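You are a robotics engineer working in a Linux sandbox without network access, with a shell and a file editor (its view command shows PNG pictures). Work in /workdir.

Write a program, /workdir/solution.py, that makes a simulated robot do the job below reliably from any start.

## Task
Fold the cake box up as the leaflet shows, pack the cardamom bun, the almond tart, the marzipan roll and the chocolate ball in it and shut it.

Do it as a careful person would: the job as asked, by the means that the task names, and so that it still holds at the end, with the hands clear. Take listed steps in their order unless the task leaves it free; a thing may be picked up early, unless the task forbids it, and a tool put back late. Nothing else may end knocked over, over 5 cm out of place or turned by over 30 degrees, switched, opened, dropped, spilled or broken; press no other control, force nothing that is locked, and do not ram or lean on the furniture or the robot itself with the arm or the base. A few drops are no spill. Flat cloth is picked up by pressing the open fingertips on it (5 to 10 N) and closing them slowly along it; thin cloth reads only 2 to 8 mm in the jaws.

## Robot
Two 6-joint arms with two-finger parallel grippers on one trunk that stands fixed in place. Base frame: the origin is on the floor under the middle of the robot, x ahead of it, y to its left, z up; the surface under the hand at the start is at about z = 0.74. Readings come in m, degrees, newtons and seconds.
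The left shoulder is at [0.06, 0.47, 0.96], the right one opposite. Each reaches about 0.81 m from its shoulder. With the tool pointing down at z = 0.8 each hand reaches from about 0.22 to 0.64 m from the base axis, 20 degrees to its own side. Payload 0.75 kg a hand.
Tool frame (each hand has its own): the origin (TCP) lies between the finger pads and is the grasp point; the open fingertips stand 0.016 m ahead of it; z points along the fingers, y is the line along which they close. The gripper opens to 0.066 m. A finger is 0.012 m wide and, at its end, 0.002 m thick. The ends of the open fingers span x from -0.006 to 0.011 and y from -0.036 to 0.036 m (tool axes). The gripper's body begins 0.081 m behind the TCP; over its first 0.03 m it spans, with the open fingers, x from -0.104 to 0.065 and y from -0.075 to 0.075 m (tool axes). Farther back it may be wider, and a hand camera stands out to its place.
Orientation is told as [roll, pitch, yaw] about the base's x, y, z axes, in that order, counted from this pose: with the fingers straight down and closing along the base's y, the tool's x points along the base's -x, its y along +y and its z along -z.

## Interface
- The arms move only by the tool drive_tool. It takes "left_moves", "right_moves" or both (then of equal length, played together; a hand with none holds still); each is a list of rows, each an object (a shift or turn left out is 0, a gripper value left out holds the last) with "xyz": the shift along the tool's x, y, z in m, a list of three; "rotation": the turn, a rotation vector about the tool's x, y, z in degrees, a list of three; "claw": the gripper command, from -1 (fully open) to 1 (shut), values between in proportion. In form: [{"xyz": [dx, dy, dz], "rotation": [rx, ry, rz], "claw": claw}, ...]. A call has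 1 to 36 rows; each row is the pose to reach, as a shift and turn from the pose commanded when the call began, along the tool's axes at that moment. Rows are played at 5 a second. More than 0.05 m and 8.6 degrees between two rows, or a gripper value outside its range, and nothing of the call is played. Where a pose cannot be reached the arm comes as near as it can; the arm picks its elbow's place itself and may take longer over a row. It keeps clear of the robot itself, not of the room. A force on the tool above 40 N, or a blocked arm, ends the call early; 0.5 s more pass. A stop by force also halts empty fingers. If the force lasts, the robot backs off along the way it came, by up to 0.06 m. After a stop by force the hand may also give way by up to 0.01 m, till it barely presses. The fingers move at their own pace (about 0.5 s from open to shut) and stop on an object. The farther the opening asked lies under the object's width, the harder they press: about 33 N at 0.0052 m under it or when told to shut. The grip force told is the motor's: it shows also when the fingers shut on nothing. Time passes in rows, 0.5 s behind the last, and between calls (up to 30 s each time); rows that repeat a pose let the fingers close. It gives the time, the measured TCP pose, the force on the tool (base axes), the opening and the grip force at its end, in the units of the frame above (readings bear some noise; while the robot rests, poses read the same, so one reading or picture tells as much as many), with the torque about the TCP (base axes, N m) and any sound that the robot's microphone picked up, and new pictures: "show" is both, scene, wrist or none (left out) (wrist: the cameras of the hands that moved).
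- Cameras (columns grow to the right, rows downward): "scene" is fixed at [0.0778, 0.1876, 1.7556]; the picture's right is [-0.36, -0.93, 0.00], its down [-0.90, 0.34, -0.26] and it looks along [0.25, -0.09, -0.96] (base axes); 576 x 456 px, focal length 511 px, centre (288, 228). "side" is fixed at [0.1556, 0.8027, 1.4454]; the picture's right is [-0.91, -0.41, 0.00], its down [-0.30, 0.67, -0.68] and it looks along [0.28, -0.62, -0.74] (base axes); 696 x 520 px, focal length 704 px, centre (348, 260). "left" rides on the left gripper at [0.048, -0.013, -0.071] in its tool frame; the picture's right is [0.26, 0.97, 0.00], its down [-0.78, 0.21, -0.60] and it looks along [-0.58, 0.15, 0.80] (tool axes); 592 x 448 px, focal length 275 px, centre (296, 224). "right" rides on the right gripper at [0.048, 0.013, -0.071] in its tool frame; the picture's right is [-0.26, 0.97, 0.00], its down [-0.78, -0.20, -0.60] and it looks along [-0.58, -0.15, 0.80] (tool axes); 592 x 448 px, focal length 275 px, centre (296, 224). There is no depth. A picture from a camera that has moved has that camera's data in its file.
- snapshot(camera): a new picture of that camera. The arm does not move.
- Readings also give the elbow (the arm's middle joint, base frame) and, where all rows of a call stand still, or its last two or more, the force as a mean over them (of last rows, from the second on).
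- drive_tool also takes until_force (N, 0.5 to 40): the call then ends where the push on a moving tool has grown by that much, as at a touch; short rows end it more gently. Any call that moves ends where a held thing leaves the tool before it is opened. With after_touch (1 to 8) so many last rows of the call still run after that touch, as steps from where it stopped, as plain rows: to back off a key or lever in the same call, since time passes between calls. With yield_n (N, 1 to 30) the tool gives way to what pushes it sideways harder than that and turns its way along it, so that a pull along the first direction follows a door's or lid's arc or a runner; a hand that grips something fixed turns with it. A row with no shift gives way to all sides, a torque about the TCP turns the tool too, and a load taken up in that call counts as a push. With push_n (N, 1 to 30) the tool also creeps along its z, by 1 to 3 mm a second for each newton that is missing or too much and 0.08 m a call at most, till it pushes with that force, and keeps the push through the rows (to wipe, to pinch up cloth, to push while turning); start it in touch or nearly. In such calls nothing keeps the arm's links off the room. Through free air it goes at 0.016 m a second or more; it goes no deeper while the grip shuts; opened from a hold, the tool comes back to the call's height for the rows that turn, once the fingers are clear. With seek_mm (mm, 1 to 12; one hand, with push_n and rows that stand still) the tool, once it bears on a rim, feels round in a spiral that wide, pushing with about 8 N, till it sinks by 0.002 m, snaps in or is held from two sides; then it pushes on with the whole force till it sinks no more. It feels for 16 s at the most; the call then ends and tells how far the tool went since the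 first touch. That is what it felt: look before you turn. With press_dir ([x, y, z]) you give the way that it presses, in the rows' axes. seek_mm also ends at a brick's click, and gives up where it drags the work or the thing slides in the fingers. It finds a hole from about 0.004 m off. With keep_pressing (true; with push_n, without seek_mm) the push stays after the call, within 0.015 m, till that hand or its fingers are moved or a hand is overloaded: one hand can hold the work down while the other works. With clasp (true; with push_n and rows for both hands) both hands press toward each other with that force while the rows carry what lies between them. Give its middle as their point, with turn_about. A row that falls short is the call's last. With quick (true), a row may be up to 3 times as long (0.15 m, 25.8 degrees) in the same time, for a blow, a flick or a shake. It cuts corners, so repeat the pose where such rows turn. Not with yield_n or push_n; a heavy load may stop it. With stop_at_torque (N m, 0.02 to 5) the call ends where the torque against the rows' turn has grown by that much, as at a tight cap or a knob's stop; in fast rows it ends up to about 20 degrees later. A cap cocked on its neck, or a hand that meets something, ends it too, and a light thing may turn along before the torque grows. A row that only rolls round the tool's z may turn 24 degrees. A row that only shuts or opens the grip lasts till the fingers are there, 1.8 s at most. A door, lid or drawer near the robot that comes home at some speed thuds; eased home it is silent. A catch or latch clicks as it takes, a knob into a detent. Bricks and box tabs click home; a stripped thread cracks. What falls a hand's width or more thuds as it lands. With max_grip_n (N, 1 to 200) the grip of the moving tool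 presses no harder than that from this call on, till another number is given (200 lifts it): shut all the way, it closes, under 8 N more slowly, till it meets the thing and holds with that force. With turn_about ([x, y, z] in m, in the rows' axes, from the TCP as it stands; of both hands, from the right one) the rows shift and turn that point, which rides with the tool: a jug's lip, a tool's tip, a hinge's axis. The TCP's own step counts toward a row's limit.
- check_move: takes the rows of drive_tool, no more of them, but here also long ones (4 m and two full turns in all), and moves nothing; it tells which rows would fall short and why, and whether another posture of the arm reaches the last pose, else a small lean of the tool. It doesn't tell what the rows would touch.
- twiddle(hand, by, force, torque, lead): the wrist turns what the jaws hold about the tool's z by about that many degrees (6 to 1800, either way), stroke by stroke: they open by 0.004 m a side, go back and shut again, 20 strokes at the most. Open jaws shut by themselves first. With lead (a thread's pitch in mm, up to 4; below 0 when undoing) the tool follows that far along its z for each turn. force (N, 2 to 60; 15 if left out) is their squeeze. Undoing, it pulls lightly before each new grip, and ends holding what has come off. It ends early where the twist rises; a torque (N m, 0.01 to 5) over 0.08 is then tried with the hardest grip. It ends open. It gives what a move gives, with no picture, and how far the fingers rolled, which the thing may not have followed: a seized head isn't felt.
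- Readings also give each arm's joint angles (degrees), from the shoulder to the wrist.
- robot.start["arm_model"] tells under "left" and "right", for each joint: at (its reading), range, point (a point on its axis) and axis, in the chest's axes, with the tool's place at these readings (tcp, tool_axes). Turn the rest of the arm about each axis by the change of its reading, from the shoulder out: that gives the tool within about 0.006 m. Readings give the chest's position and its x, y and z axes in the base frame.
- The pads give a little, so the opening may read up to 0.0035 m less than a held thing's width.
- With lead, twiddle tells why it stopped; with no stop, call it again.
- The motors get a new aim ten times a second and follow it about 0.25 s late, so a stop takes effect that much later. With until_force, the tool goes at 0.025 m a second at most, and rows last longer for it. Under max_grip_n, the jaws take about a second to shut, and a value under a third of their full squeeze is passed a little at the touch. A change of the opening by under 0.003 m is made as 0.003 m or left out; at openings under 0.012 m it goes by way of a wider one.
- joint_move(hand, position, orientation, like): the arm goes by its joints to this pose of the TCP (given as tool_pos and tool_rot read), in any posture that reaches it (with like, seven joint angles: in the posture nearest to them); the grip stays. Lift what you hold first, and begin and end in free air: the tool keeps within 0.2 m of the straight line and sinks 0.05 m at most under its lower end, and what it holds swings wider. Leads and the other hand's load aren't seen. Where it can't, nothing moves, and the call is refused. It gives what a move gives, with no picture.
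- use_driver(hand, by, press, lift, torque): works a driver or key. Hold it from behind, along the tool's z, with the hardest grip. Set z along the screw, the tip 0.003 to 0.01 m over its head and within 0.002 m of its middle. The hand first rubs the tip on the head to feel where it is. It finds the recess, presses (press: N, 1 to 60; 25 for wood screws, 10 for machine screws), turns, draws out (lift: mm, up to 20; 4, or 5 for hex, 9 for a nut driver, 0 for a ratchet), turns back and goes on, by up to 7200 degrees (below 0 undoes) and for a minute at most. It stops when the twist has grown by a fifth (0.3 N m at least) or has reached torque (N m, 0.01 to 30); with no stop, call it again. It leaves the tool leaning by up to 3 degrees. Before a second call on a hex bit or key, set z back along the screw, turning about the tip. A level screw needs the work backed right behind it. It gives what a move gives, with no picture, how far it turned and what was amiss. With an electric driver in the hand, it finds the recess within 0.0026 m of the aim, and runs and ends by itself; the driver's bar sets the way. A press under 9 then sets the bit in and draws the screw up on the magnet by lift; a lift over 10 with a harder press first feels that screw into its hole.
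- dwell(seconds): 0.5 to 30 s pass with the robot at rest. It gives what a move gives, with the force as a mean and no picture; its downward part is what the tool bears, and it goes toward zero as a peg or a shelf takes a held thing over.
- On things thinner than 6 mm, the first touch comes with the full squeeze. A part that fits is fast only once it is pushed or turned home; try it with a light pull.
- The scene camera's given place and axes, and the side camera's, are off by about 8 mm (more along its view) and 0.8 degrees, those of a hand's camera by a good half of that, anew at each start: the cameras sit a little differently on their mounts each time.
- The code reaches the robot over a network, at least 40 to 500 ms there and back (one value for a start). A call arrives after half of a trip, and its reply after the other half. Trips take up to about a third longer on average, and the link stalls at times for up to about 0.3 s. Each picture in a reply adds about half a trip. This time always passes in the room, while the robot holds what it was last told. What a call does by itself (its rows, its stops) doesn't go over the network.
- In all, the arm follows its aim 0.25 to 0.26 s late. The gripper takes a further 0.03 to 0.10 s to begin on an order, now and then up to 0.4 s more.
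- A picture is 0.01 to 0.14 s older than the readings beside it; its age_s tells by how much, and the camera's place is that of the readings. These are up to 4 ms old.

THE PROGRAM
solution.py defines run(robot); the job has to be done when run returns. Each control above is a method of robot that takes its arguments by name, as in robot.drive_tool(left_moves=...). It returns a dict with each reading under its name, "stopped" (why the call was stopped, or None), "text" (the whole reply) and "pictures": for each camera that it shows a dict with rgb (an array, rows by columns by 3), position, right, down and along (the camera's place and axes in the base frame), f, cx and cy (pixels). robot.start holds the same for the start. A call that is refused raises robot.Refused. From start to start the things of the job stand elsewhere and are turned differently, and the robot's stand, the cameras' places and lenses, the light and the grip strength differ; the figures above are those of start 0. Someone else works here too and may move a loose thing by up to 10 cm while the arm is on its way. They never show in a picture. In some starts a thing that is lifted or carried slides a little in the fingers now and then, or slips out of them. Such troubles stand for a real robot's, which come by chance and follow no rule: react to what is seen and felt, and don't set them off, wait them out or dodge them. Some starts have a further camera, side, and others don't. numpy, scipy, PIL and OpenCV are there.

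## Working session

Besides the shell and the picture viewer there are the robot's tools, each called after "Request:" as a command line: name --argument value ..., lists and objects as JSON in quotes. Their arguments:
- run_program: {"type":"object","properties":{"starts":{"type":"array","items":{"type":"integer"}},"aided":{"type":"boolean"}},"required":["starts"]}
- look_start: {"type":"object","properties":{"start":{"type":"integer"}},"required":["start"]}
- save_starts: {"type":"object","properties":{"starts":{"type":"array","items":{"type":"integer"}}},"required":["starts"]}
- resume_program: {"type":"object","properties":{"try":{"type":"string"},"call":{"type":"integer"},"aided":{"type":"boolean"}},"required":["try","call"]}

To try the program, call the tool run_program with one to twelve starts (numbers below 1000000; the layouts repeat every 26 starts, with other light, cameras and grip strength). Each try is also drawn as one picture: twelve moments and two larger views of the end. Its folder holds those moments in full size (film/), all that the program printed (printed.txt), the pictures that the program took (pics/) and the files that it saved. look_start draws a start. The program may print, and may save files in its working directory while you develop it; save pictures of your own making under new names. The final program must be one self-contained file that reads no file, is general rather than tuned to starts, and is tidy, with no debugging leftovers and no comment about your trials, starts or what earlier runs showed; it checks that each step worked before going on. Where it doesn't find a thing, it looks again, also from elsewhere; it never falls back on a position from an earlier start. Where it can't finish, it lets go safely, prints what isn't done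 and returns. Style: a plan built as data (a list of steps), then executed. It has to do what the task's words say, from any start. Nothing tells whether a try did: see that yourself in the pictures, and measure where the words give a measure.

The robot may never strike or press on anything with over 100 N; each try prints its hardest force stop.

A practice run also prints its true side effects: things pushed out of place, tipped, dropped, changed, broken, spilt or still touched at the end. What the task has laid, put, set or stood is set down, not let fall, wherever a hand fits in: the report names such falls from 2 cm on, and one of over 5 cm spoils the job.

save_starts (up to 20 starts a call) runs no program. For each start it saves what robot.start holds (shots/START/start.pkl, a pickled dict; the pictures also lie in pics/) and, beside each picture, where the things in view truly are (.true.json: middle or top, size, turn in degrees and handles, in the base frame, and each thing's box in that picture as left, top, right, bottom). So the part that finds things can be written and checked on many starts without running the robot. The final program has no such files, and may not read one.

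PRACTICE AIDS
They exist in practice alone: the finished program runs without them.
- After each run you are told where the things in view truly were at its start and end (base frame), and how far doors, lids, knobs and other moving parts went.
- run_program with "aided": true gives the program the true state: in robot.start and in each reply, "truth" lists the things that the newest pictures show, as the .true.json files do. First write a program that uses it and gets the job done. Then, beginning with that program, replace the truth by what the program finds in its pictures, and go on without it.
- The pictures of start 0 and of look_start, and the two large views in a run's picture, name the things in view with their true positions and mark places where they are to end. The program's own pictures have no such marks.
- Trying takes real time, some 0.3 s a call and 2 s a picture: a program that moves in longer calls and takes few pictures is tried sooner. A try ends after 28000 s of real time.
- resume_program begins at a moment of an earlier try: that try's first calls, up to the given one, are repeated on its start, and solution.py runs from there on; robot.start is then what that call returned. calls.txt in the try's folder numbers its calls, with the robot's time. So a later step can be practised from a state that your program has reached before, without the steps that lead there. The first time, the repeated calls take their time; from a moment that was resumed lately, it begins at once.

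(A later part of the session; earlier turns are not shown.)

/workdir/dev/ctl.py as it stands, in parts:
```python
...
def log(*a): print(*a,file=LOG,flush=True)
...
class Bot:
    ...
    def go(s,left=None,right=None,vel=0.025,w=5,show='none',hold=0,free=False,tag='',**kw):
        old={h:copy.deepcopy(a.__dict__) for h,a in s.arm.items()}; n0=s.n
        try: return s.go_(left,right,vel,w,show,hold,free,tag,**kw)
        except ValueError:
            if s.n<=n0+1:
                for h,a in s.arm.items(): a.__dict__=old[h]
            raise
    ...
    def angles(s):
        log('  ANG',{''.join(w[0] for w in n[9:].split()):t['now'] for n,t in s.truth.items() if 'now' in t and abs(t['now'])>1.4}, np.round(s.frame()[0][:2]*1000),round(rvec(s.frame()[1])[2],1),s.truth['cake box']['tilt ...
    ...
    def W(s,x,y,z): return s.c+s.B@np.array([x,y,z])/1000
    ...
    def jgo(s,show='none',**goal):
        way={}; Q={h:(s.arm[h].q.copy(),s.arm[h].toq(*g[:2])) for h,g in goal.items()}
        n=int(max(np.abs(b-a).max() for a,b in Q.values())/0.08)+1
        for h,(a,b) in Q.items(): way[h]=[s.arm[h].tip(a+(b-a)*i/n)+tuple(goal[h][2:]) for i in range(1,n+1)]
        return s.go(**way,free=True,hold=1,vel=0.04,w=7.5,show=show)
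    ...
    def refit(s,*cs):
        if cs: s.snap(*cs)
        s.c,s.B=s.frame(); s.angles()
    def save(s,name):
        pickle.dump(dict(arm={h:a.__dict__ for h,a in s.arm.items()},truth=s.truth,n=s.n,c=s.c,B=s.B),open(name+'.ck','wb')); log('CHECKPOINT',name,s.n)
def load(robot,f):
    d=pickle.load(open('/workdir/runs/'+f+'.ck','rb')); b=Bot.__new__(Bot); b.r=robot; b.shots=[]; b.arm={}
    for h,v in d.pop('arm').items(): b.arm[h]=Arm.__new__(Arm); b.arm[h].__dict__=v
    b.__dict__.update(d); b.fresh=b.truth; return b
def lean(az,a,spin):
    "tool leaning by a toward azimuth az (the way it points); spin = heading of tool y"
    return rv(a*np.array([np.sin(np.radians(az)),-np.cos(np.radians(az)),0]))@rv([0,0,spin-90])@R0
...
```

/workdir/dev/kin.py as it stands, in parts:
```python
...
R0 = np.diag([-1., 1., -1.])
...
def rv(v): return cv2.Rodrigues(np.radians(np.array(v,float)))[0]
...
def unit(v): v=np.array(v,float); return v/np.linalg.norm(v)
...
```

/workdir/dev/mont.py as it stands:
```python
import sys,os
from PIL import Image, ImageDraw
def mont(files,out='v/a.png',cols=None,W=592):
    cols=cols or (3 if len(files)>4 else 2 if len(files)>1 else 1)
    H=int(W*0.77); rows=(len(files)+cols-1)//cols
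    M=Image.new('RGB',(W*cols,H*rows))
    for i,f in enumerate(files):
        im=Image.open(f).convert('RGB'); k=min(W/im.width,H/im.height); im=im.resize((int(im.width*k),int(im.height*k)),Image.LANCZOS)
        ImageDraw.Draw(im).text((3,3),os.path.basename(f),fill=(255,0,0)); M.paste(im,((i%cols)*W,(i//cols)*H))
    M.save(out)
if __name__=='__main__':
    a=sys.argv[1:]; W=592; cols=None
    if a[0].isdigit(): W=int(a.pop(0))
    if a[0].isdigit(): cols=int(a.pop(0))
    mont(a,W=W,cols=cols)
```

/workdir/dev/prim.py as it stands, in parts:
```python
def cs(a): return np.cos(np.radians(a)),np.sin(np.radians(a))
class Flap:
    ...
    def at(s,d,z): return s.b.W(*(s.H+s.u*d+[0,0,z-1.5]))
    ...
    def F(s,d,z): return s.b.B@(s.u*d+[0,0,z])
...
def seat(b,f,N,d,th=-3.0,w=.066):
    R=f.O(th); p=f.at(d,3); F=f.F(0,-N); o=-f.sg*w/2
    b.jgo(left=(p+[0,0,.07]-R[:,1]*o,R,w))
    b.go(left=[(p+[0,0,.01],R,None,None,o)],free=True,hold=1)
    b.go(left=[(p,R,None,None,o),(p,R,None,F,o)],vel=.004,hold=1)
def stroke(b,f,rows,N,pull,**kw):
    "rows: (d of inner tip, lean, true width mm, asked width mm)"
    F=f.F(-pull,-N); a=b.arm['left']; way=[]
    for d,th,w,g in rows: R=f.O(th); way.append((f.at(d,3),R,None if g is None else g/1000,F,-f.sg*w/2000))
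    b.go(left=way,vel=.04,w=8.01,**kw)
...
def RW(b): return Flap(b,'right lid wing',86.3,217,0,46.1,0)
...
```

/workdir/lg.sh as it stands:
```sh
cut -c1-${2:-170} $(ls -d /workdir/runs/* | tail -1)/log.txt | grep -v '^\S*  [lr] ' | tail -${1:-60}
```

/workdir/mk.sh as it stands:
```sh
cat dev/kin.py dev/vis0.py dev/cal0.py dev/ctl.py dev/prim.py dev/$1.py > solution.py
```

Request:
resume_program --try "016_start19" --call 57 --aided true

```text
start 19: the program ran to its end; ended at 195 s after 30 calls; force stops 0; side effects: cake box is still touched; picture: runs/023_start19/film.png
truly, at the start (base frame, m): cake box middle [0.314, 0.13, 0.741], turned -5.0 degrees; cardamom bun middle [0.374, -0.297, 0.757], turned 47.0 degrees; cake box inside top [0.314, 0.132, 0.743], turned -5.0 degrees; almond tart middle [0.364, -0.173, 0.757], turned 131.0 degrees; marzipan roll middle [0.304, -0.236, 0.756], turned 142.0 degrees; chocolate ball middle [0.433, -0.238, 0.759], turned 47.0 degrees; cake box front wall middle [0.305, 0.027, 0.741], turned to -0.0 degrees (shut 90.0, open 0.0); cake box wall top middle [0.303, -0.002, 0.741], turned to -0.0 degrees (shut 90.0, open 0.0); cake box right front ear middle [0.423, 0.018, 0.741], turned to -0.0 degrees (shut 90.0, open 0.0); cake box right side middle [0.432, 0.12, 0.741], turned to -0.0 degrees (shut 90.0, open 0.0); cake box inner wall middle [0.3, -0.032, 0.741], turned to -0.0 degrees (shut 90.0, open 0.0); cake box left front ear middle [0.188, 0.038, 0.741], turned to -0.0 degrees (shut 90.0, open 0.0); cake box back wall middle [0.323, 0.233, 0.741], turned to -0.0 degrees (shut 90.0, open 0.0); cake box left side middle [0.196, 0.14, 0.741], turned to -0.0 degrees (shut 90.0,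 open 0.0); cake box right back ear middle [0.44, 0.223, 0.741], turned to 0.0 degrees (shut 90.0, open 0.0); cake tray middle [0.367, -0.235, 0.745], turned 47.0 degrees
truly, at the end (base frame, m): cake box middle [0.289, 0.148, 0.741], turned 5.0 degrees; cardamom bun middle [0.374, -0.297, 0.757], turned 47.0 degrees; cake box inside top [0.289, 0.15, 0.743], turned 5.0 degrees; almond tart middle [0.364, -0.173, 0.757], turned 131.0 degrees; marzipan roll middle [0.304, -0.236, 0.756], turned 142.0 degrees; chocolate ball middle [0.433, -0.238, 0.759], turned 47.0 degrees; cake box front wall middle [0.297, 0.045, 0.742], turned to 0.1 degrees (shut 90.0, open 0.0); cake box wall top middle [0.3, 0.016, 0.742], turned to -0.0 degrees (shut 90.0, open 0.0); cake box right side middle [0.38, 0.156, 0.768], turned to 90.5 degrees (shut 90.0, open 0.0); cake box right back ear middle [0.39, 0.253, 0.768], turned to -38.9 degrees (shut 90.0, open 0.0); cake box left front ear middle [0.18, 0.036, 0.742], turned to 0.8 degrees (shut 90.0, open 0.0); cake box left side middle [0.171, 0.139, 0.742], turned to 0.4 degrees (shut 90.0, open 0.0); cake box inner wall middle [0.302, -0.014, 0.742], turned to 0.0 degrees (shut 90.0, open 0.0); cake box right front ear middle [0.406, 0.062, 0.768], turned to -39.0 degrees (shut 90.0, open 0.0); cake box back wall middle [0.28, 0.251, 0.742], turned to 0.0 degrees (shut 90.0, open 0.0); cake box left back ear middle [0.163, 0.241, 0.742], turned to 0.6 degrees (shut 90.0, open 0.0)
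truly, parts that move: cake box front wall turns from 90 (shut) to 0 (open) degrees: -0 at the start, -0 to 0.1 on the way, 0.1 at the end; cake box wall top turns from 90 (shut) to 0 (open) degrees: -0 at the start, -0 to -0 on the way, -0 at the end; cake box right front ear turns from 90 (shut) to 0 (open) degrees: -0 at the start, -77.5 to -0 on the way, -39 at the end; cake box right side turns from 90 (shut) to 0 (open) degrees: -0 at the start, -0 to 160.9 on the way, 90.5 at the end; cake box inner wall turns from 90 (shut) to 0 (open) degrees: -0 at the start, -0 to -0 on the way, 0 at the end; cake box left front ear turns from 90 (shut) to 0 (open) degrees: -0 at the start, -0 to 0.8 on the way, 0.8 at the end; cake box back wall turns from 90 (shut) to 0 (open) degrees: -0 at the start, -0 to -0 on the way, 0 at the end; cake box left side turns from 90 (shut) to 0 (open) degrees: -0 at the start, -0 to 0.4 on the way, 0.4 at the end
```

```bash
cd /workdir; cut -c1-170 $(ls -d runs/* | tail -1)/log.txt | tail -50
```

```text
  ANG {'rs': 31.2} [290. 147.] 3.6 
62  l 154.4 [110.7  34.4 122.1] e [-0.7 -0.6  2.1] [-0.4 -0.1  0.1] F [10. -7. -3.] w 0.066 0.1
64  r 160.3 [-27.  -48.1  68. ] e [ 2.9 -3.1 -7. ] [-0.8 -0.1 -0.1] F [ -7. -12.   4.] w 0.0499 0.0
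66  r 162.2 [-27.2 -47.6  10.5] e [ 2.8 -2.6 -4.5] [-0.5 -0.3 -0.1] F [ -6. -12.   7.] w 0.0499 0.1
68 press r 164.2 [-27.3 -46.3   5.2] e [ 2.7 -1.3  0.2] [-0.6 -1.   0.5] F [ 1.  2. 16.] w 0.0496 0.1
70  l 166.5 [145.4  33.5  18.8] e [-0.  -1.3  0.8] [-0.2 -0.  -0.3] F [ 3. -3.  6.] w 0.066 0.1
  ANG {'rs': 31.2} [290. 148.] 3.7 
72  l 169.2 [114.1  30.6  39.1] e [-4.3 -4.2  4.2] [-0.1  0.3 -0.3] F [14. -4. -5.] w 0.066 0.1
  ANG {'rs': 65.6} [290. 148.] 3.7 
74  l 171.4 [83.3 28.1 39.9] e [-10.1  -6.1   2.4] [-0.3  0.8 -1.2] F [13. -6. -5.] w 0.066 0.1
  ANG {'rs': 103.2} [290. 148.] 3.8 
76  l 173.4 [60.1 29.8 37.8] e [-11.3  -4.4   1.4] [ 0.   1.1 -1.3] F [10. -5. -6.] w 0.066 0.0
  ANG {'rs': 131.9} [289. 148.] 4.6 
78  l 175.4 [53.4 29.1 30.3] e [-3.  -5.   7.3] [-0.5 -0.1 -1.6] F [ 7.  2. 19.] w 0.066 0.1
  ANG {'rfe': -17.8, 'rs': 143.7, 'rbe': -17.7} [289. 148.] 4.6 
80  l 177.3 [52.4 28.  23.4] e [ 1.1 -6.2 10.9] [-1.  -1.  -1.3] F [ 3.  0. 24.] w 0.0658 0.1
  ANG {'rfe': -46.2, 'rs': 152.3, 'rbe': -46.1} [289. 148.] 4.6 
82  l 178.9 [50.4 27.8 17.5] e [-0.5 -6.3 10. ] [-1.  -0.9 -1.5] F [-2.  2. 26.] w 0.065 0.1
  ANG {'rfe': -76.7, 'rs': 160.7, 'rbe': -76.7} [289. 148.] 4.6 
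85  l 183.3 [111.3  35.6  91.7] e [-0.1  0.9  1.7] [ 0.1  0.  -0.5] F [-1. -1. -8.] w 0.066 0.0
  ANG {'rfe': -39.0, 'rs': 90.5, 'rbe': -39.0} [289. 148.] 4.6 
  ANG {'rfe': -39.0, 'rs': 90.5, 'rbe': -38.9} [289. 148.] 4.6 
CHECKPOINT over 87
```

```bash
cd /workdir; ls runs/023_start19/pics | grep png | tr '\n' ' '; python3 dev/mont.py 600 2 $(ls runs/023_start19/pics/*side.png | tail -2) $(ls runs/023_start19/pics/*left.png | tail -4 | head -2)
```

```text
083_left.png 084_scene.png 098_left.png 098_scene.png 100_left.png 102_left.png 104_left.png 106_left.png 109_left.png 111_left.png 112_side.png 114_left.png 114_scene.png 117_side.png 
```

View /workdir/v/a.png

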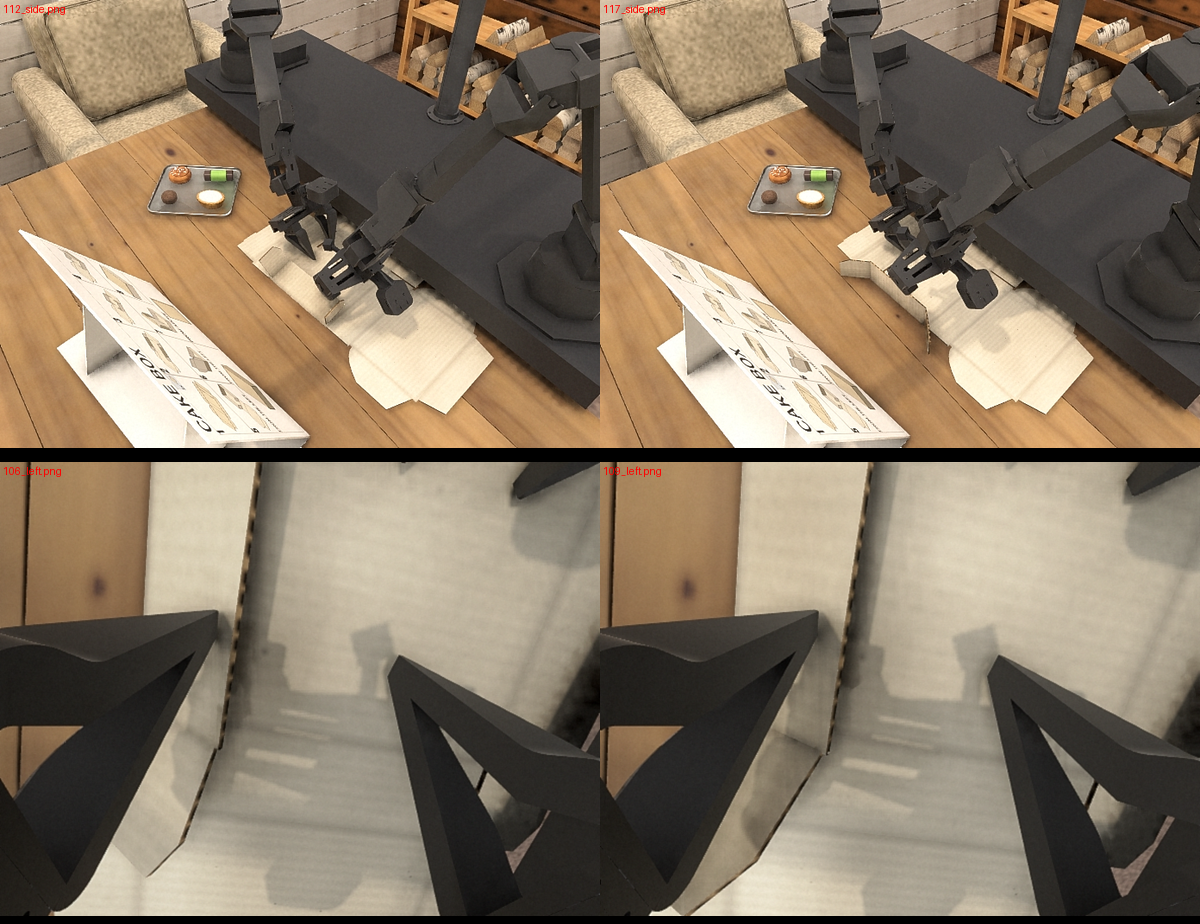

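```bash
cd /workdir
cat >> dev/prim.py <<'EOF'
def press(b,h,p,R,w,N):
    b.jgo(**{h:(p+[0,0,.07],R,w)}); b.go(**{h:[(p+[0,0,.01],R)]},free=True,hold=1)
    b.go(**{h:[(p,R),(p,R,None,[0,0,-N])]},vel=.004,hold=1,tag='press')
def unpress(b,h,up=.08):
    p,R=b.arm[h].des; b.go(**{h:[(p,R),(p+[0,0,up],R)]},hold=1)
def slide(b,h,goal,yaw,N=12):
    p,R=b.arm[h].des; B=rv([0,0,yaw]); c=np.array([*goal,.74]); p1=c+B@b.B.T@(p-b.c); R1=B@b.B.T@R; F=np.array([0,0,-N]); u=unit(p1-p)*N*.2
    b.go(**{h:[(p,R,None,F+u),(p1,R1,None,F+u),(p1,R1,None,F)]},vel=.012,w=3,hold=2,tag='slide'); b.refit('scene')
EOF
cat > dev/e16.py <<'EOF'
def run(robot):
    b=load(robot,'023_start19/over'); b.refit('scene')
    b.go(left=[(b.W(40,120,150),b.arm['left'].des[1])])
    slide(b,'right',(0.37,0.125),0); unpress(b,'right')
    press(b,'right',b.W(0,-45,5),b.B@lean(90,40,180),.044,14); b.refit('scene'); b.save('held')
    for G,y,ly,lx in ((5,20,20,6),(8,20,20,6),(3,20,20,6),(5,0,10,6),(5,20,0,6),(5,-20,20,12),(8,-20,20,12)):
        log('---',G,y,ly,lx)
        f=Flap(b,'left side',-91.4,y,180,53.5,180); R=b.B@rv([0,-lx,0])@lean(-90,ly,180); o=f.sg*.033; z0=4.9*cs(ly)[1]
        P=lambda d,z,fd=0,fz=0:(f.at(d,z+z0),R,None,f.F(fd,fz),o)
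        try:
            b.jgo(left=(f.at(24,60),R,.066))
            b.go(left=[P(58,10)],free=True,hold=1)
            b.go(left=[P(58,0),P(58,0,0,-5)],vel=.005,hold=1,tag='down')
            b.go(left=[P(56,0,-G/2,-4),P(53.5,0,-G,-3),P(53.5,0,-G,-1),P(53.5,1,-G,0)],vel=.005,hold=1,tag='push')
            b.go(left=[P(53.5*cs(a)[0],53.5*cs(a)[1],-G,1) for a in (3,6,9,12)],vel=.005,hold=1,show='wrist',tag='rise'); b.angles()
            b.go(left=[P(53,3,-G/2),P(60,4),P(60,40)]); b.refit('scene')
        except ValueError as e: log(e)
EOF
./mk.sh e16
```

```text
(no output)
```

Request:
resume_program --try "023_start19" --call 87 --aided true

```text
start 19: the program ran to its end; ended at 217 s after 24 calls; force stops 0; side effects: cake box is still touched; picture: runs/024_start19/film.png
truly, at the start (base frame, m): cake box middle [0.314, 0.13, 0.741], turned -5.0 degrees; cardamom bun middle [0.374, -0.297, 0.757], turned 47.0 degrees; cake box inside top [0.314, 0.132, 0.743], turned -5.0 degrees; almond tart middle [0.364, -0.173, 0.757], turned 131.0 degrees; marzipan roll middle [0.304, -0.236, 0.756], turned 142.0 degrees; chocolate ball middle [0.433, -0.238, 0.759], turned 47.0 degrees; cake box front wall middle [0.305, 0.027, 0.741], turned to -0.0 degrees (shut 90.0, open 0.0); cake box wall top middle [0.303, -0.002, 0.741], turned to -0.0 degrees (shut 90.0, open 0.0); cake box right front ear middle [0.423, 0.018, 0.741], turned to -0.0 degrees (shut 90.0, open 0.0); cake box right side middle [0.432, 0.12, 0.741], turned to -0.0 degrees (shut 90.0, open 0.0); cake box inner wall middle [0.3, -0.032, 0.741], turned to -0.0 degrees (shut 90.0, open 0.0); cake box left front ear middle [0.188, 0.038, 0.741], turned to -0.0 degrees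 (shut 90.0, open 0.0); cake box back wall middle [0.323, 0.233, 0.741], turned to -0.0 degrees (shut 90.0, open 0.0); cake box left side middle [0.196, 0.14, 0.741], turned to -0.0 degrees (shut 90.0, open 0.0); cake box right back ear middle [0.44, 0.223, 0.741], turned to 0.0 degrees (shut 90.0, open 0.0); cake tray middle [0.367, -0.235, 0.745], turned 47.0 degrees
truly, at the end (base frame, m): cake box middle [0.354, 0.133, 0.741], turned 9.0 degrees; cardamom bun middle [0.374, -0.297, 0.757], turned 47.0 degrees; cake box inside top [0.353, 0.134, 0.743], turned 9.0 degrees; almond tart middle [0.364, -0.173, 0.757], turned 131.0 degrees; marzipan roll middle [0.304, -0.236, 0.756], turned 142.0 degrees; chocolate ball middle [0.433, -0.238, 0.759], turned 47.0 degrees; cake box front wall middle [0.371, 0.031, 0.742], turned to 0.1 degrees (shut 90.0, open 0.0); cake box left side middle [0.237, 0.113, 0.742], turned to 0.4 degrees (shut 90.0, open 0.0); cake box wall top middle [0.375, 0.001, 0.742], turned to -0.0 degrees (shut 90.0, open 0.0); cake box right side middle [0.444, 0.148, 0.768], turned to 89.4 degrees (shut 90.0, open 0.0); cake box left back ear middle [0.22, 0.214, 0.742], turned to 0.5 degrees (shut 90.0, open 0.0); cake box inner wall middle [0.38, -0.028, 0.742], turned to 0.0 degrees (shut 90.0, open 0.0); cake box right front ear middle [0.478, 0.056, 0.768], turned to -38.9 degrees (shut 90.0, open 0.0); cake box left front ear middle [0.254, 0.012, 0.742], turned to 0.7 degrees (shut 90.0, open 0.0); cake box back wall middle [0.337, 0.234, 0.742], turned to 0.0 degrees (shut 90.0, open 0.0); cake box right back ear middle [0.447, 0.245, 0.768], turned to -38.8 degrees (shut 90.0, open 0.0)
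truly, parts that move: cake box front wall turns from 90 (shut) to 0 (open) degrees: -0 at the start, -0 to 0.1 on the way, 0.1 at the end; cake box wall top turns from 90 (shut) to 0 (open) degrees: -0 at the start, -0 to -0 on the way, -0 at the end; cake box right front ear turns from 90 (shut) to 0 (open) degrees: -0 at the start, -77.5 to -0 on the way, -38.9 at the end; cake box right side turns from 90 (shut) to 0 (open) degrees: -0 at the start, -0 to 160.9 on the way, 89.4 at the end; cake box inner wall turns from 90 (shut) to 0 (open) degrees: -0 at the start, -0 to -0 on the way, 0 at the end; cake box left front ear turns from 90 (shut) to 0 (open) degrees: -0 at the start, -0 to 0.8 on the way, 0.7 at the end; cake box back wall turns from 90 (shut) to 0 (open) degrees: -0 at the start, -0 to -0 on the way, 0 at the end; cake box left side turns from 90 (shut) to 0 (open) degrees: -0 at the start, -0 to 0.4 on the way, 0.4 at the end
```

```bash
cd /workdir; ./lg.sh 70
```

```text
  ANG {'rfe': -39.0, 'rs': 90.5, 'rbe': -38.9} [289. 148.] 4.6 
92 slide r 200.7 [ 45.1 -76.1   6. ] e [-0.9 -3.2  1. ] [-1.3 -0.6  1.3] F [-8. -8. 20.] w 0.0512 3.4
  ANG {'rfe': -38.9, 'rs': 89.4, 'rbe': -38.9} [353. 133.] 9.3 
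101 press r 209.2 [  2.4 -46.9   6.7] e [ 2.4 -1.9  1.7] [-1.6 -1.8  1.2] F [-4.  2. 19.] w 0.0437 0.1
  ANG {'rfe': -38.9, 'rs': 89.4, 'rbe': -38.8} [354. 133.] 9.4 
CHECKPOINT held 102
--- 5 20 20 6
 left hand would fall short: row 12, 13 (row 12: the arm would meet the robot's body; short by 0.009 m and 1.0 degrees; no clear posture reaches the last pose from here; 
--- 8 20 20 6
 left hand would fall short: row 12, 13 (row 12: the arm would meet the robot's body; short by 0.009 m and 1.0 degrees; no clear posture reaches the last pose from here; 
--- 3 20 20 6
 left hand would fall short: row 12, 13 (row 12: the arm would meet the robot's body; short by 0.009 m and 1.0 degrees; no clear posture reaches the last pose from here; 
--- 5 0 10 6
 left hand would fall short: row 1, 2, 3 (row 1: the arm would meet the robot's body; short by 0.021 m and 1.0 degrees; no clear posture reaches the last pose from here; 
--- 5 20 0 6
 left hand would fall short: row 1, 2, 3 (row 1: the arm would meet the robot's body; short by 0.021 m and 0.0 degrees; no clear posture reaches the last pose from here; 
--- 5 -20 20 12
left out of reach [0.243  0.0942 0.8   ] [-67.4738  16.865  123.8829  21.5201  17.9461 175.9379]
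--- 8 -20 20 12
left out of reach [0.243  0.0942 0.8   ] [-67.4738  16.865  123.8829  21.5201  17.9461 175.9379]
```

```bash
cd /workdir; cat > dev/t2.py <<'EOF'
import json,glob,numpy as np
for s in range(26):
    T={}
    for f in glob.glob(f'shots/{s}/pics/*.true.json'):
        J=json.load(open(f)); J=J if isinstance(J,list) else J.get('things',J)
        for t in J: T[t['name']]=t
    b=T.get('cake box'); t=T.get('cake tray'); l=T.get('cake box leaflet')
    a=np.radians(t['yaw']); ymax=t['centre'][1]+abs(.085*np.sin(a))+abs(.095*np.cos(a))
    print(s,b and (b['centre'][:2],b['yaw']),'tray',t['centre'][:2],t['yaw'],round(ymax,3),'leaf',l and (l['centre'][:2],l['yaw'],l['size']),len(glob.glob(f'shots/{s}/pics/*.png')))
EOF
python3 dev/t2.py; cat rect.py geo.py | head -50
```

```text
0 ([0.313, 0.167], -15.0) tray [0.452, -0.149] -157.0 -0.028 leaf None 4
1 ([0.36, 0.041], 7.0) tray [0.455, -0.321] -13.0 -0.209 leaf None 4
2 ([0.364, 0.149], -4.0) tray [0.459, -0.251] -89.0 -0.164 leaf None 4
3 ([0.373, 0.099], -2.0) tray [0.46, -0.217] -41.0 -0.09 leaf None 4
4 ([0.289, 0.186], 15.0) tray [0.444, -0.19] 22.0 -0.07 leaf None 4
5 ([0.344, 0.155], 11.0) tray [0.428, -0.162] -127.0 -0.037 leaf None 4
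import json,pickle,numpy as np,cv2,sys
from PIL import Image
def truth(s):
    T={}
    for c in ['scene','side','left','right']:
        for t in json.load(open(f'shots/{s}/pics/000_{c}.true.json'))['things']: T[t['name']]=t
    return T
def boxframe(T):
    a=np.array(T['cake box right side']['pivot'])-np.array(T['cake box left side']['pivot'])
    y=np.arctan2(a[1],a[0])
    R=np.array([[np.cos(y),-np.sin(y),0],[np.sin(y),np.cos(y),0],[0,0,1]])
    return R,np.array(T['cake box']['centre'])
def proj(p,P):
    d=P-p['position']; z=d@p['along']
    return p['cx']+p['f']*(d@p['right'])/z, p['cy']+p['f']*(d@p['down'])/z
if __name__=='__main__':
    outs=[]
    for s,c in [(20,'scene'),(0,'side')]:
        d=pickle.load(open(f'shots/{s}/start.pkl','rb')); R,o=boxframe(truth(s))
        k=2.5
        ys=np.arange(-220,360,1/k); xs=np.arange(-170,170,1/k)
        Y,X=np.meshgrid(ys,xs)
        P=np.stack([X,Y,np.ones_like(X)*1.5],-1)/1000@R.T+o
        u,v=proj(d['pictures'][c],P)
        im=cv2.remap(d['pictures'][c]['rgb'],u.astype('f4'),v.astype('f4'),cv2.INTER_CUBIC)
        for y in range(-200,360,50):
            cv2.line(im,(int((y+220)*k),0),(int((y+220)*k),15),(255,0,0),1); cv2.putText(im,str(y),(int((y+220)*k),25),0,.4,(255,0,0))
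        for x in range(-150,170,50):
            cv2.line(im,(0,int((x+170)*k)),(15,int((x+170)*k)),(255,0,0),1); cv2.putText(im,str(x),(15,int((x+170)*k)),0,.4,(255,0,0))
        outs.append(im)
    Image.fromarray(np.vstack(outs)).save('v/a.png')
    Image.open('shots/1/pics/000_scene.png').crop((60,0,320,160)).resize((1560,960),Image.LANCZOS).save('v/b.png')
import json,pickle,numpy as np,collections
acc=collections.defaultdict(list)
for s in range(26):
    T={}
    for c in ['scene','side','left','right']:
        for t in json.load(open(f'shots/{s}/pics/000_{c}.true.json'))['things']: T[t['name']]=t
    b=T['cake box']
    a=np.array(T['cake box right side']['pivot'])-np.array(T['cake box left side']['pivot']) if 'cake box left side' in T and 'cake box right side' in T else None
    if a is None: continue
    y=np.arctan2(a[1],a[0])
    R=np.array([[np.cos(y),-np.sin(y),0],[np.sin(y),np.cos(y),0],[0,0,1]])
    c=np.array(b['centre'])
    for n,t in T.items():
        if n.startswith('cake box') and 'leaflet' not in n:
            for k in ['centre','pivot','top']:
                if k in t: acc[n,k].append(R.T@(np.array(t[k])-c))
            if 'handles' in t: acc[n,'h'].append(R.T@(np.array(t['handles'][0])-c))
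            if 'axis' in t: acc[n,'axis'].append(R.T@np.array(t['axis'])/1000)Traceback (most recent call last):
  File "/workdir/dev/t2.py", line 8, in <module>
    a=np.radians(t['yaw']); ymax=t['centre'][1]+abs(.085*np.sin(a))+abs(.095*np.cos(a))
                 ~^^^^^^^
TypeError: 'NoneType' object is not subscriptable
```

```bash
cd /workdir; cat > dev/t3.py <<'EOF'
import pickle,numpy as np,cv2
from PIL import Image
def proj(p,P):
    d=P-p['position']; z=d@p['along']
    return p['cx']+p['f']*(d@p['right'])/z, p['cy']+p['f']*(d@p['down'])/z
k=.0032; ys=np.arange(.55,-.45,-k); xs=np.arange(.72,.1,-k); Y,X=np.meshgrid(ys,xs); out=[]
for s in range(26):
    d=pickle.load(open(f'shots/{s}/start.pkl','rb')); p=d['pictures']['scene']
    u,v=proj(p,np.stack([X,Y,X*0+.74],-1)); im=cv2.remap(p['rgb'],u.astype('f4'),v.astype('f4'),cv2.INTER_LINEAR)
    cv2.line(im,(0,int((.72-.5)/k)),(999,int((.72-.5)/k)),(255,0,0)); cv2.line(im,(int(.55/k),0),(int(.55/k),999),(0,0,255))
    cv2.putText(im,f"{s} {'S' if 'side' in d['pictures'] else ''}",(3,14),0,.5,(255,255,0)); out.append(im)
out+= [out[0]*0]*4
Image.fromarray(np.vstack([np.hstack(out[i:i+5]) for i in range(0,30,5)])).save('v/a.png')
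EOF
python3 dev/t3.py
```

```text
(no output)
```

View /workdir/v/a.png

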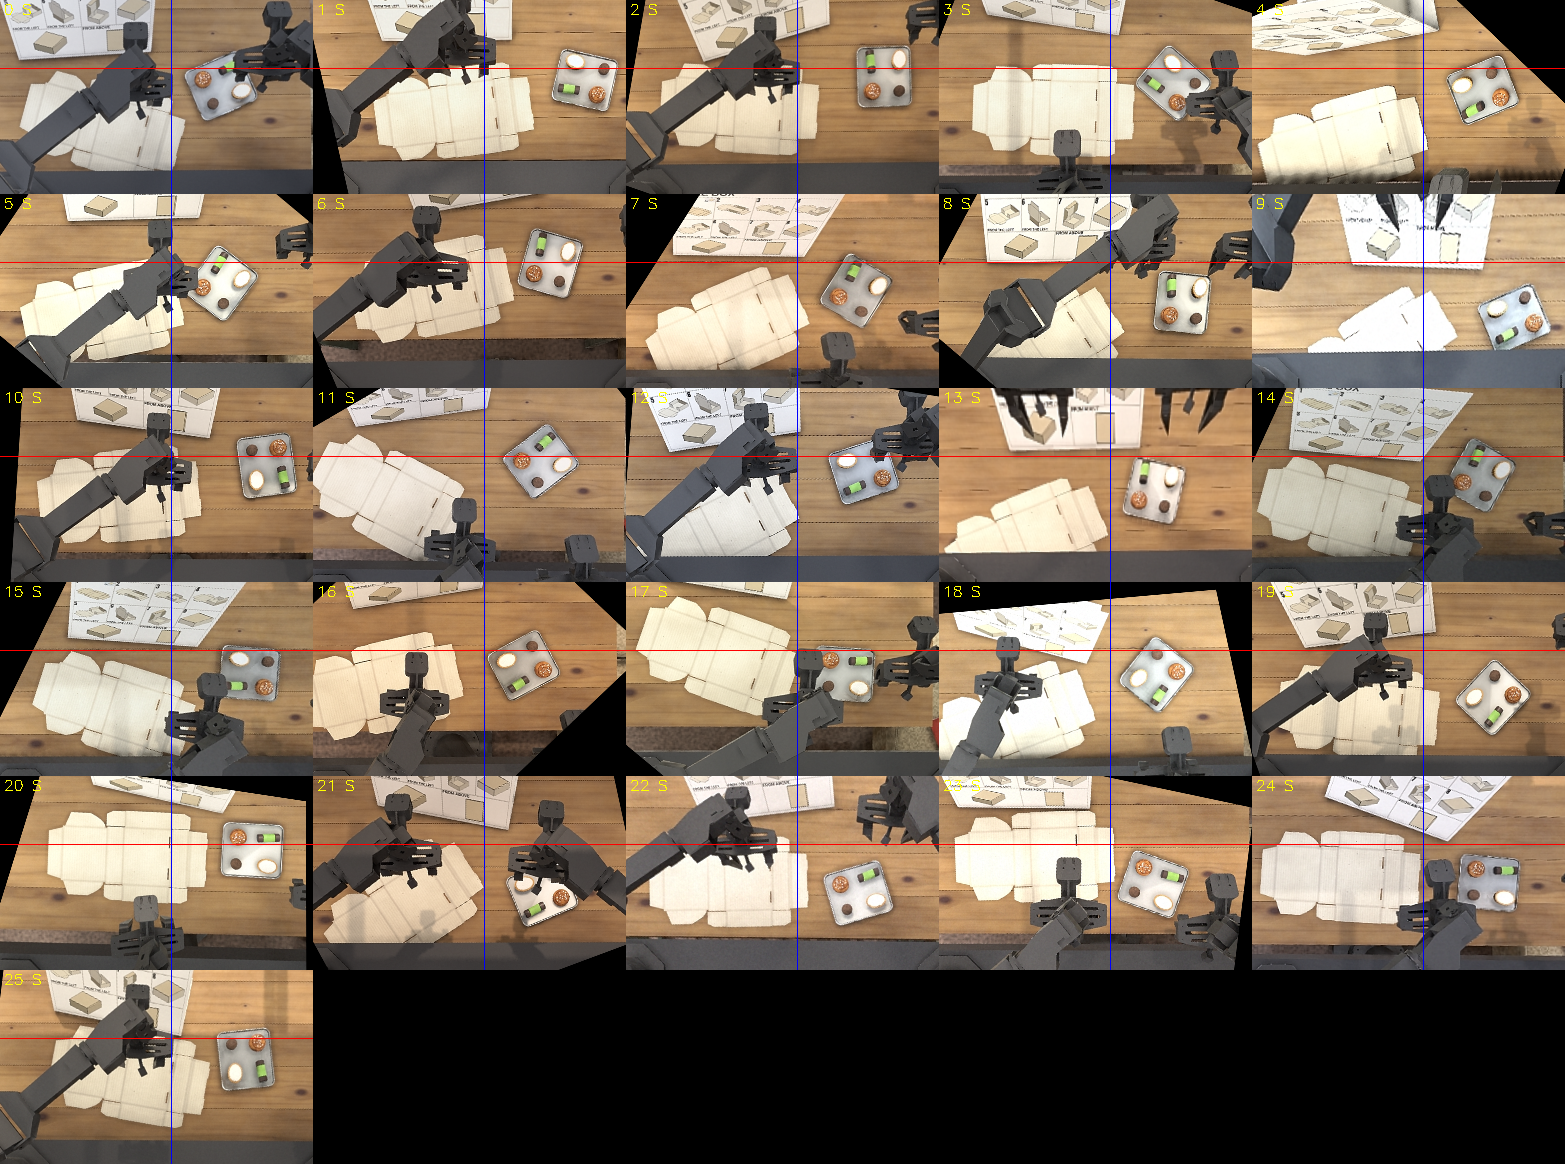

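```bash
cd /workdir; cat > dev/e17.py <<'EOF'
def run(robot):
    b=load(robot,'024_start19/held'); b.refit('scene')
    slide(b,'right',(0.39,0.133),9); b.save('held')
    for G,y,ly,lx in ((5,20,10,4),(8,20,10,4),(3,20,10,4),(5,-20,0,4),(5,50,0,4)):
        log('---',G,y,ly,lx)
        f=Flap(b,'left side',-91.4,y,180,53.5,0); R=b.B@rv([0,-lx,0])@lean(-90,ly,0); o=f.sg*.033; z0=4.9*cs(ly)[1]
        P=lambda d,z,fd=0,fz=0:(f.at(d,z+z0),R,None,f.F(fd,fz),o)
        try:
            b.jgo(left=(f.at(24,60),R,.066))
            b.go(left=[P(58,10)],free=True,hold=1)
            b.go(left=[P(58,0),P(58,0,0,-5)],vel=.005,hold=1,tag='down')
            b.go(left=[P(56,0,-G/2,-4),P(53.5,0,-G,-3),P(53.5,0,-G,-1),P(53.5,1,-G,0)],vel=.005,hold=1,tag='push')
            b.go(left=[P(53.5*cs(a)[0],53.5*cs(a)[1],-G,1) for a in (3,6,9,12)],vel=.005,hold=1,show='wrist',tag='rise'); b.angles()
            b.go(left=[P(53,3,-G/2),P(60,4),P(60,40)]); b.refit('scene')
        except ValueError as e: log(e)
    p,R=b.arm['left'].des; b.go(left=[(p+[0,0,.08],R)]); unpress(b,'right'); b.jgo(right=(np.array([.3,-.3,.95]),R0))
    for N,G,pull,d in ((14,8,2,-12),(14,8,0,-12),(14,14,2,-6),(14,25,2,-6),(14,25,0,-6),(8,25,2,-6),(8,14,2,-6),(14,5,3,-12)):
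        log('---',N,G,pull,d); f=RW(b)
        try:
            seat(b,f,N,d,-4)
            w=f.L-d; stroke(b,f,[(d,-4,66,0),(d,-4,w,0)],N,0,hold=6,max_grip_n=G,tag='touch'); w1=b.arm['left'].w*1000
            d1=d+w-w1
            stroke(b,f,[(d1,t,w1,None) for t in (-1,2,5,8,11)],N,pull,hold=1,show='wrist',tag='lean'); b.angles()
            stroke(b,f,[(d1,t,w1,None) for t in (4,-2)],N*.5,0)
            stroke(b,f,[(d1,-2,w1,66)],0,0,hold=2); p,R=b.arm['left'].des; b.go(left=[(p+[0,0,.05],R)]); b.refit('scene')
        except ValueError as e: log(e)
EOF
./mk.sh e17
```

```text
(no output)
```

Request:
resume_program --try "024_start19" --call 102 --aided true

```text
start 19: the program ran to its end; ended at 459 s after 213 calls; force stops 2, the hardest at 40 N; side effects: none; picture: runs/025_start19/film.png
truly, at the start (base frame, m): cake box middle [0.314, 0.13, 0.741], turned -5.0 degrees; cardamom bun middle [0.374, -0.297, 0.757], turned 47.0 degrees; cake box inside top [0.314, 0.132, 0.743], turned -5.0 degrees; almond tart middle [0.364, -0.173, 0.757], turned 131.0 degrees; marzipan roll middle [0.304, -0.236, 0.756], turned 142.0 degrees; chocolate ball middle [0.433, -0.238, 0.759], turned 47.0 degrees; cake box front wall middle [0.305, 0.027, 0.741], turned to -0.0 degrees (shut 90.0, open 0.0); cake box wall top middle [0.303, -0.002, 0.741], turned to -0.0 degrees (shut 90.0, open 0.0); cake box right front ear middle [0.423, 0.018, 0.741], turned to -0.0 degrees (shut 90.0, open 0.0); cake box right side middle [0.432, 0.12, 0.741], turned to -0.0 degrees (shut 90.0, open 0.0); cake box inner wall middle [0.3, -0.032, 0.741], turned to -0.0 degrees (shut 90.0, open 0.0); cake box left front ear middle [0.188, 0.038, 0.741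], turned to -0.0 degrees (shut 90.0, open 0.0); cake box back wall middle [0.323, 0.233, 0.741], turned to -0.0 degrees (shut 90.0, open 0.0); cake box left side middle [0.196, 0.14, 0.741], turned to -0.0 degrees (shut 90.0, open 0.0); cake box right back ear middle [0.44, 0.223, 0.741], turned to 0.0 degrees (shut 90.0, open 0.0); cake tray middle [0.367, -0.235, 0.745], turned 47.0 degrees
truly, at the end (base frame, m): cake box middle [0.439, 0.156, 0.742], turned 4.0 degrees; cardamom bun middle [0.374, -0.297, 0.757], turned 47.0 degrees; cake box inside top [0.439, 0.157, 0.743], turned 4.0 degrees; almond tart middle [0.364, -0.173, 0.757], turned 131.0 degrees; marzipan roll middle [0.304, -0.236, 0.756], turned 142.0 degrees; chocolate ball middle [0.433, -0.238, 0.759], turned 47.0 degrees; cake box right lid wing middle [0.532, 0.367, 0.741], turned to 0.0 degrees (shut 90.0, open 0.0); cake box lid middle [0.425, 0.356, 0.741], turned to 0.0 degrees (shut 90.0, open 0.0); cake box right back ear middle [0.54, 0.261, 0.768], turned to -32.6 degrees (shut 90.0, open 0.0); cake box lid flap middle [0.419, 0.45, 0.742], turned to 0.4 degrees (shut 90.0, open 0.0); cake box back wall middle [0.432, 0.259, 0.741], turned to 0.0 degrees (shut 90.0, open 0.0); cake box left lid wing middle [0.318, 0.352, 0.742], turned to 0.3 degrees (shut 90.0, open 0.0); cake box right side middle [0.531, 0.162, 0.768], turned to 88.7 degrees (shut 90.0, open 0.0); cake box left back ear middle [0.314, 0.25, 0.742], turned to 0.3 degrees (shut 90.0, open 0.0); cake tray middle [0.367, -0.235, 0.745], turned 47.0 degrees; cake box left side middle [0.321, 0.147, 0.742], turned to 0.7 degrees (shut 90.0, open 0.0)
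truly, parts that move: cake box front wall turns from 90 (shut) to 0 (open) degrees: -0 at the start, -0 to 0.8 on the way, 0.8 at the end; cake box wall top turns from 90 (shut) to 0 (open) degrees: -0 at the start, -0 to -0 on the way, -0 at the end; cake box right front ear turns from 90 (shut) to 0 (open) degrees: -0 at the start, -39 to -0 on the way, -17.7 at the end; cake box right side turns from 90 (shut) to 0 (open) degrees: -0 at the start, -0 to 90.5 on the way, 88.7 at the end; cake box inner wall turns from 90 (shut) to 0 (open) degrees: -0 at the start, -0 to -0 on the way, 0 at the end; cake box left front ear turns from 90 (shut) to 0 (open) degrees: -0 at the start, -0 to 0.8 on the way, 0.6 at the end; cake box back wall turns from 90 (shut) to 0 (open) degrees: -0 at the start, -0.1 to 0.1 on the way, 0 at the end; cake box left side turns from 90 (shut) to 0 (open) degrees: -0 at the start, -0 to 0.9 on the way, 0.7 at the end
```

```bash
cd /workdir; ./lg.sh 90 | sed "s/'rfe.*'rbe': -3[0-9.]*//"
```

```text
  ANG {} [354. 133.] 9.4 
105 slide r 212.7 [ 35.1 -58.2   6.7] e [ 0.2 -7.7  1.7] [-3.  -1.4  1.8] F [-19. -15.  23.] w 0.0449 2.1
  ANG {} [385. 127.] 11.5 
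CHECKPOINT held 106
--- 5 20 10 4
114 down l 224.5 [-148.4   20.9    1.1] e [0.9 0.9 0.4] [ 0.1 -0.3 -0. ] F [ 2. -4. 13.] w 0.0658 0.1
116 push l 226.6 [-131.2   24.6    1.3] e [13.6  4.5  0.1] [ 0.6 -1.1 -0.1] F [-10.   8.  -1.] w 0.066 0.5
118 rise l 228.7 [-121.3   22.2   15. ] e [22.4  2.5  4. ] [-0.5 -1.7  0.6] F [-2.  1. -9.] w 0.066 0.0
  ANG {} [398. 125.] 6.4 
  ANG {} [398. 125.] 6.4 
--- 8 20 10 4
127 down l 236.4 [-151.3   22.8    0.9] e [-1.9  2.3  0. ] [ 0.6  0.1 -0.7] F [-0.  2. 16.] w 0.066 0.0
   TEXT ['stopped in row 4 (left hand): the force on the tool passed its limit at 40 N (the readings are from after the stop); the commanded pose is now the measured one'
STOP stopped in row 4 (left hand): the force on the tool passed its limit at 40 N (the readings are from after the stop); the commanded pose is now the measured one
129 push l 238.2 [-130.    26.6    1.2] e [0. 0. 0.] [0. 0. 0.] F [11. -4.  2.] w 0.0648 0.1
131 rise l 240.9 [-121.    30.4   12. ] e [22.6 10.7  1.2] [ 0.3 -2.1  0.6] F [-1. -0. -8.] w 0.066 0.1
  ANG {} [420. 121.] -0.5 
  ANG {} [420. 121.] -0.6 
--- 3 20 10 4
140 down l 248.9 [-159.6   21.1    0.6] e [-10.2   0.3  -0.5] [ 0.7  0.5 -1.5] F [-4.  7. 24.] w 0.066 0.0
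142 push l 250.9 [-140.5   22.     1.6] e [4.4 1.9 0. ] [ 0.1 -0.5 -0.2] F [-6.  5.  2.] w 0.066 0.1
144 rise l 253.0 [-135.6   21.1   13. ] e [8.1 1.2 1.6] [-0.1 -0.9  0.2] F [ -2.   2. -10.] w 0.066 0.1
  ANG {} [427. 124.] 1.2 
  ANG {} [427. 124.] 1.2 
--- 5 -20 0 4
153 down l 261.3 [-155.2  -18.9    0. ] e [-5.8  0.6 -0.1] [ 0.6  0.3 -0.8] F [ 1. -1. 20.] w 0.066 0.2
155 push l 263.4 [-123.8   -8.1    0.6] e [21.  11.4  0.8] [ 1.3 -2.1 -0.7] F [-8.  9.  1.] w 0.066 0.1
157 rise l 265.5 [-119.3   -9.1   12.6] e [24.3 10.7  2.8] [ 0.9 -2.4 -0.2] F [-3.  3. -8.] w 0.066 0.1
  ANG {} [447. 143.] 6.2 
  ANG {} [447. 143.] 6.2 
--- 5 50 0 4
166 down l 273.3 [-153.1   49.1   -0.3] e [-3.7 -1.  -0.5] [-0.   0.3 -0.3] F [ 2. -5. 18.] w 0.066 0.1
168 push l 275.3 [-128.8   59.7   -0.1] e [16.   9.1 -0.2] [ 0.7 -1.4 -1. ] F [-7.  6.  1.] w 0.066 0.1
170 rise l 277.4 [-123.8   56.8   13.5] e [19.8  6.6  3.6] [-0.1 -2.1 -0.4] F [-2.  0. -8.] w 0.066 0.0
  ANG {} [460. 148.] 3.7 
  ANG {} [460. 148.] 3.7 
--- 14 8 2 -12
187 touch l 304.6 [ 80.9 220.4   2.2] e [3.2 3.2 0. ] [-0.1 -1.3 -0.3] F [19. -2.  8.] w 0.0512 7.3
189 lean l 306.9 [ 76.7 218.9   2.5] e [-4.8  1.9 -1.1] [-0.1  1.2 -0.1] F [17. -1.  7.] w 0.0504 5.2
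  ANG {, 'rlw': 14.6} [456. 146.] 3.6 
  ANG {} [453. 145.] 4.0 
--- 14 8 0 -12
204 touch l 324.9 [ 83.1 217.3   2.1] e [4.3 0.2 0.1] [-0.1 -1.4 -0.2] F [15. -2.  5.] w 0.049 6.5
206 lean l 327.3 [ 81.9 217.3   2.4] e [-1.7  0.3 -0.9] [-0.2  0.7  0. ] F [16. -3.  5.] w 0.0484 5.0
  ANG {, 'rlw': 14.7} [453. 145.] 4.0 
  ANG {} [457. 149.] 1.8 
--- 14 14 2 -6
221 touch l 346.2 [ 92.7 218.    2.2] e [4.4 1.1 0.1] [-0.  -1.   0.2] F [12. -1.  6.] w 0.036 12.1
223 lean l 349.0 [ 99.3 215.4   2.6] e [-9.7 -1.6 -3. ] [-0.1  2.   0.1] F [4. 0. 4.] w 0.0103 0.1
  ANG {} [460. 147.] 1.7 
  ANG {} [475. 160.] -4.6 
--- 14 25 2 -6
238 touch l 367.7 [109.7 218.2   1.8] e [3.4 1.2 0.7] [ 0.  -1.3 -0.1] F [2. 0. 5.] w 0.0 21.7
240 lean l 370.0 [123.4 216.2  -0.8] e [-9.  -0.8 -3.8] [-0.1  2.4  0.2] F [13.  0. 10.] w 0.0 22.1
  ANG {} [471. 157.] -2.8 
  ANG {} [461. 155.] 0.5 
--- 14 25 0 -6
255 touch l 388.8 [110.2 216.9   2.1] e [ 3.9 -0.1  0.9] [-0.  -1.2 -0.2] F [19. -3.  6.] w 0.0 14.0
257 lean l 391.1 [126.4 214.9   2.1] e [-6.  -2.1 -0.9] [-0.1  1.6  0.1] F [12. -3.  8.] w 0.0 14.0
  ANG {} [460. 153.] 1.7 
  ANG {} [457. 152.] 3.1 
--- 8 25 2 -6
272 touch l 409.4 [109.4 216.1   2. ] e [ 3.1 -0.9  0.8] [-0.1 -0.8 -0.1] F [10. -2. -0.] w 0.0 7.0
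274 lean l 411.7 [120.7 213.6  -0.9] e [-11.7  -3.4  -3.9] [0.  2.6 0.4] F [ 6. -1.  6.] w 0.0 7.0
  ANG {} [441. 151.] 5.3 
   TEXT ['stopped in row 2 (left hand): the force on the tool passed its limit at 40 N (the readings are from after the stop); the commanded pose is now the measured one'
STOP stopped in row 2 (left hand): the force on the tool passed its limit at 40 N (the readings are from after the stop); the commanded pose is now the measured one
  ANG {} [442. 152.] 5.4 
--- 8 14 2 -6
289 touch l 430.4 [ 97.  215.7   2.3] e [ 0.3 -1.2  0.5] [-0.  -0.5  0.4] F [10. -2. -2.] w 0.0192 0.3
291 lean l 432.7 [113.5 214.3   2.7] e [-9.1 -2.7 -2.2] [-0.1  1.8  0.5] F [15. -4. -1.] w 0.0 0.2
  ANG {} [430. 148.] 6.8 
  ANG {} [426. 147.] 8.1 
--- 14 5 3 -12
306 touch l 451.1 [ 80.5 216.6   2.3] e [ 2.2 -0.5  0. ] [-0.1 -1.  -0.2] F [13. -4.  3.] w 0.0501 7.1
308 lean l 453.9 [ 74.9 213.7   2.5] e [-13.4  -3.1  -2.4] [-0.   2.1  0.6] F [ 8. -2.  3.] w 0.0376 0.1
  ANG {} [422. 143.] 8.9 
  ANG {} [439. 156.] 4.1 
```

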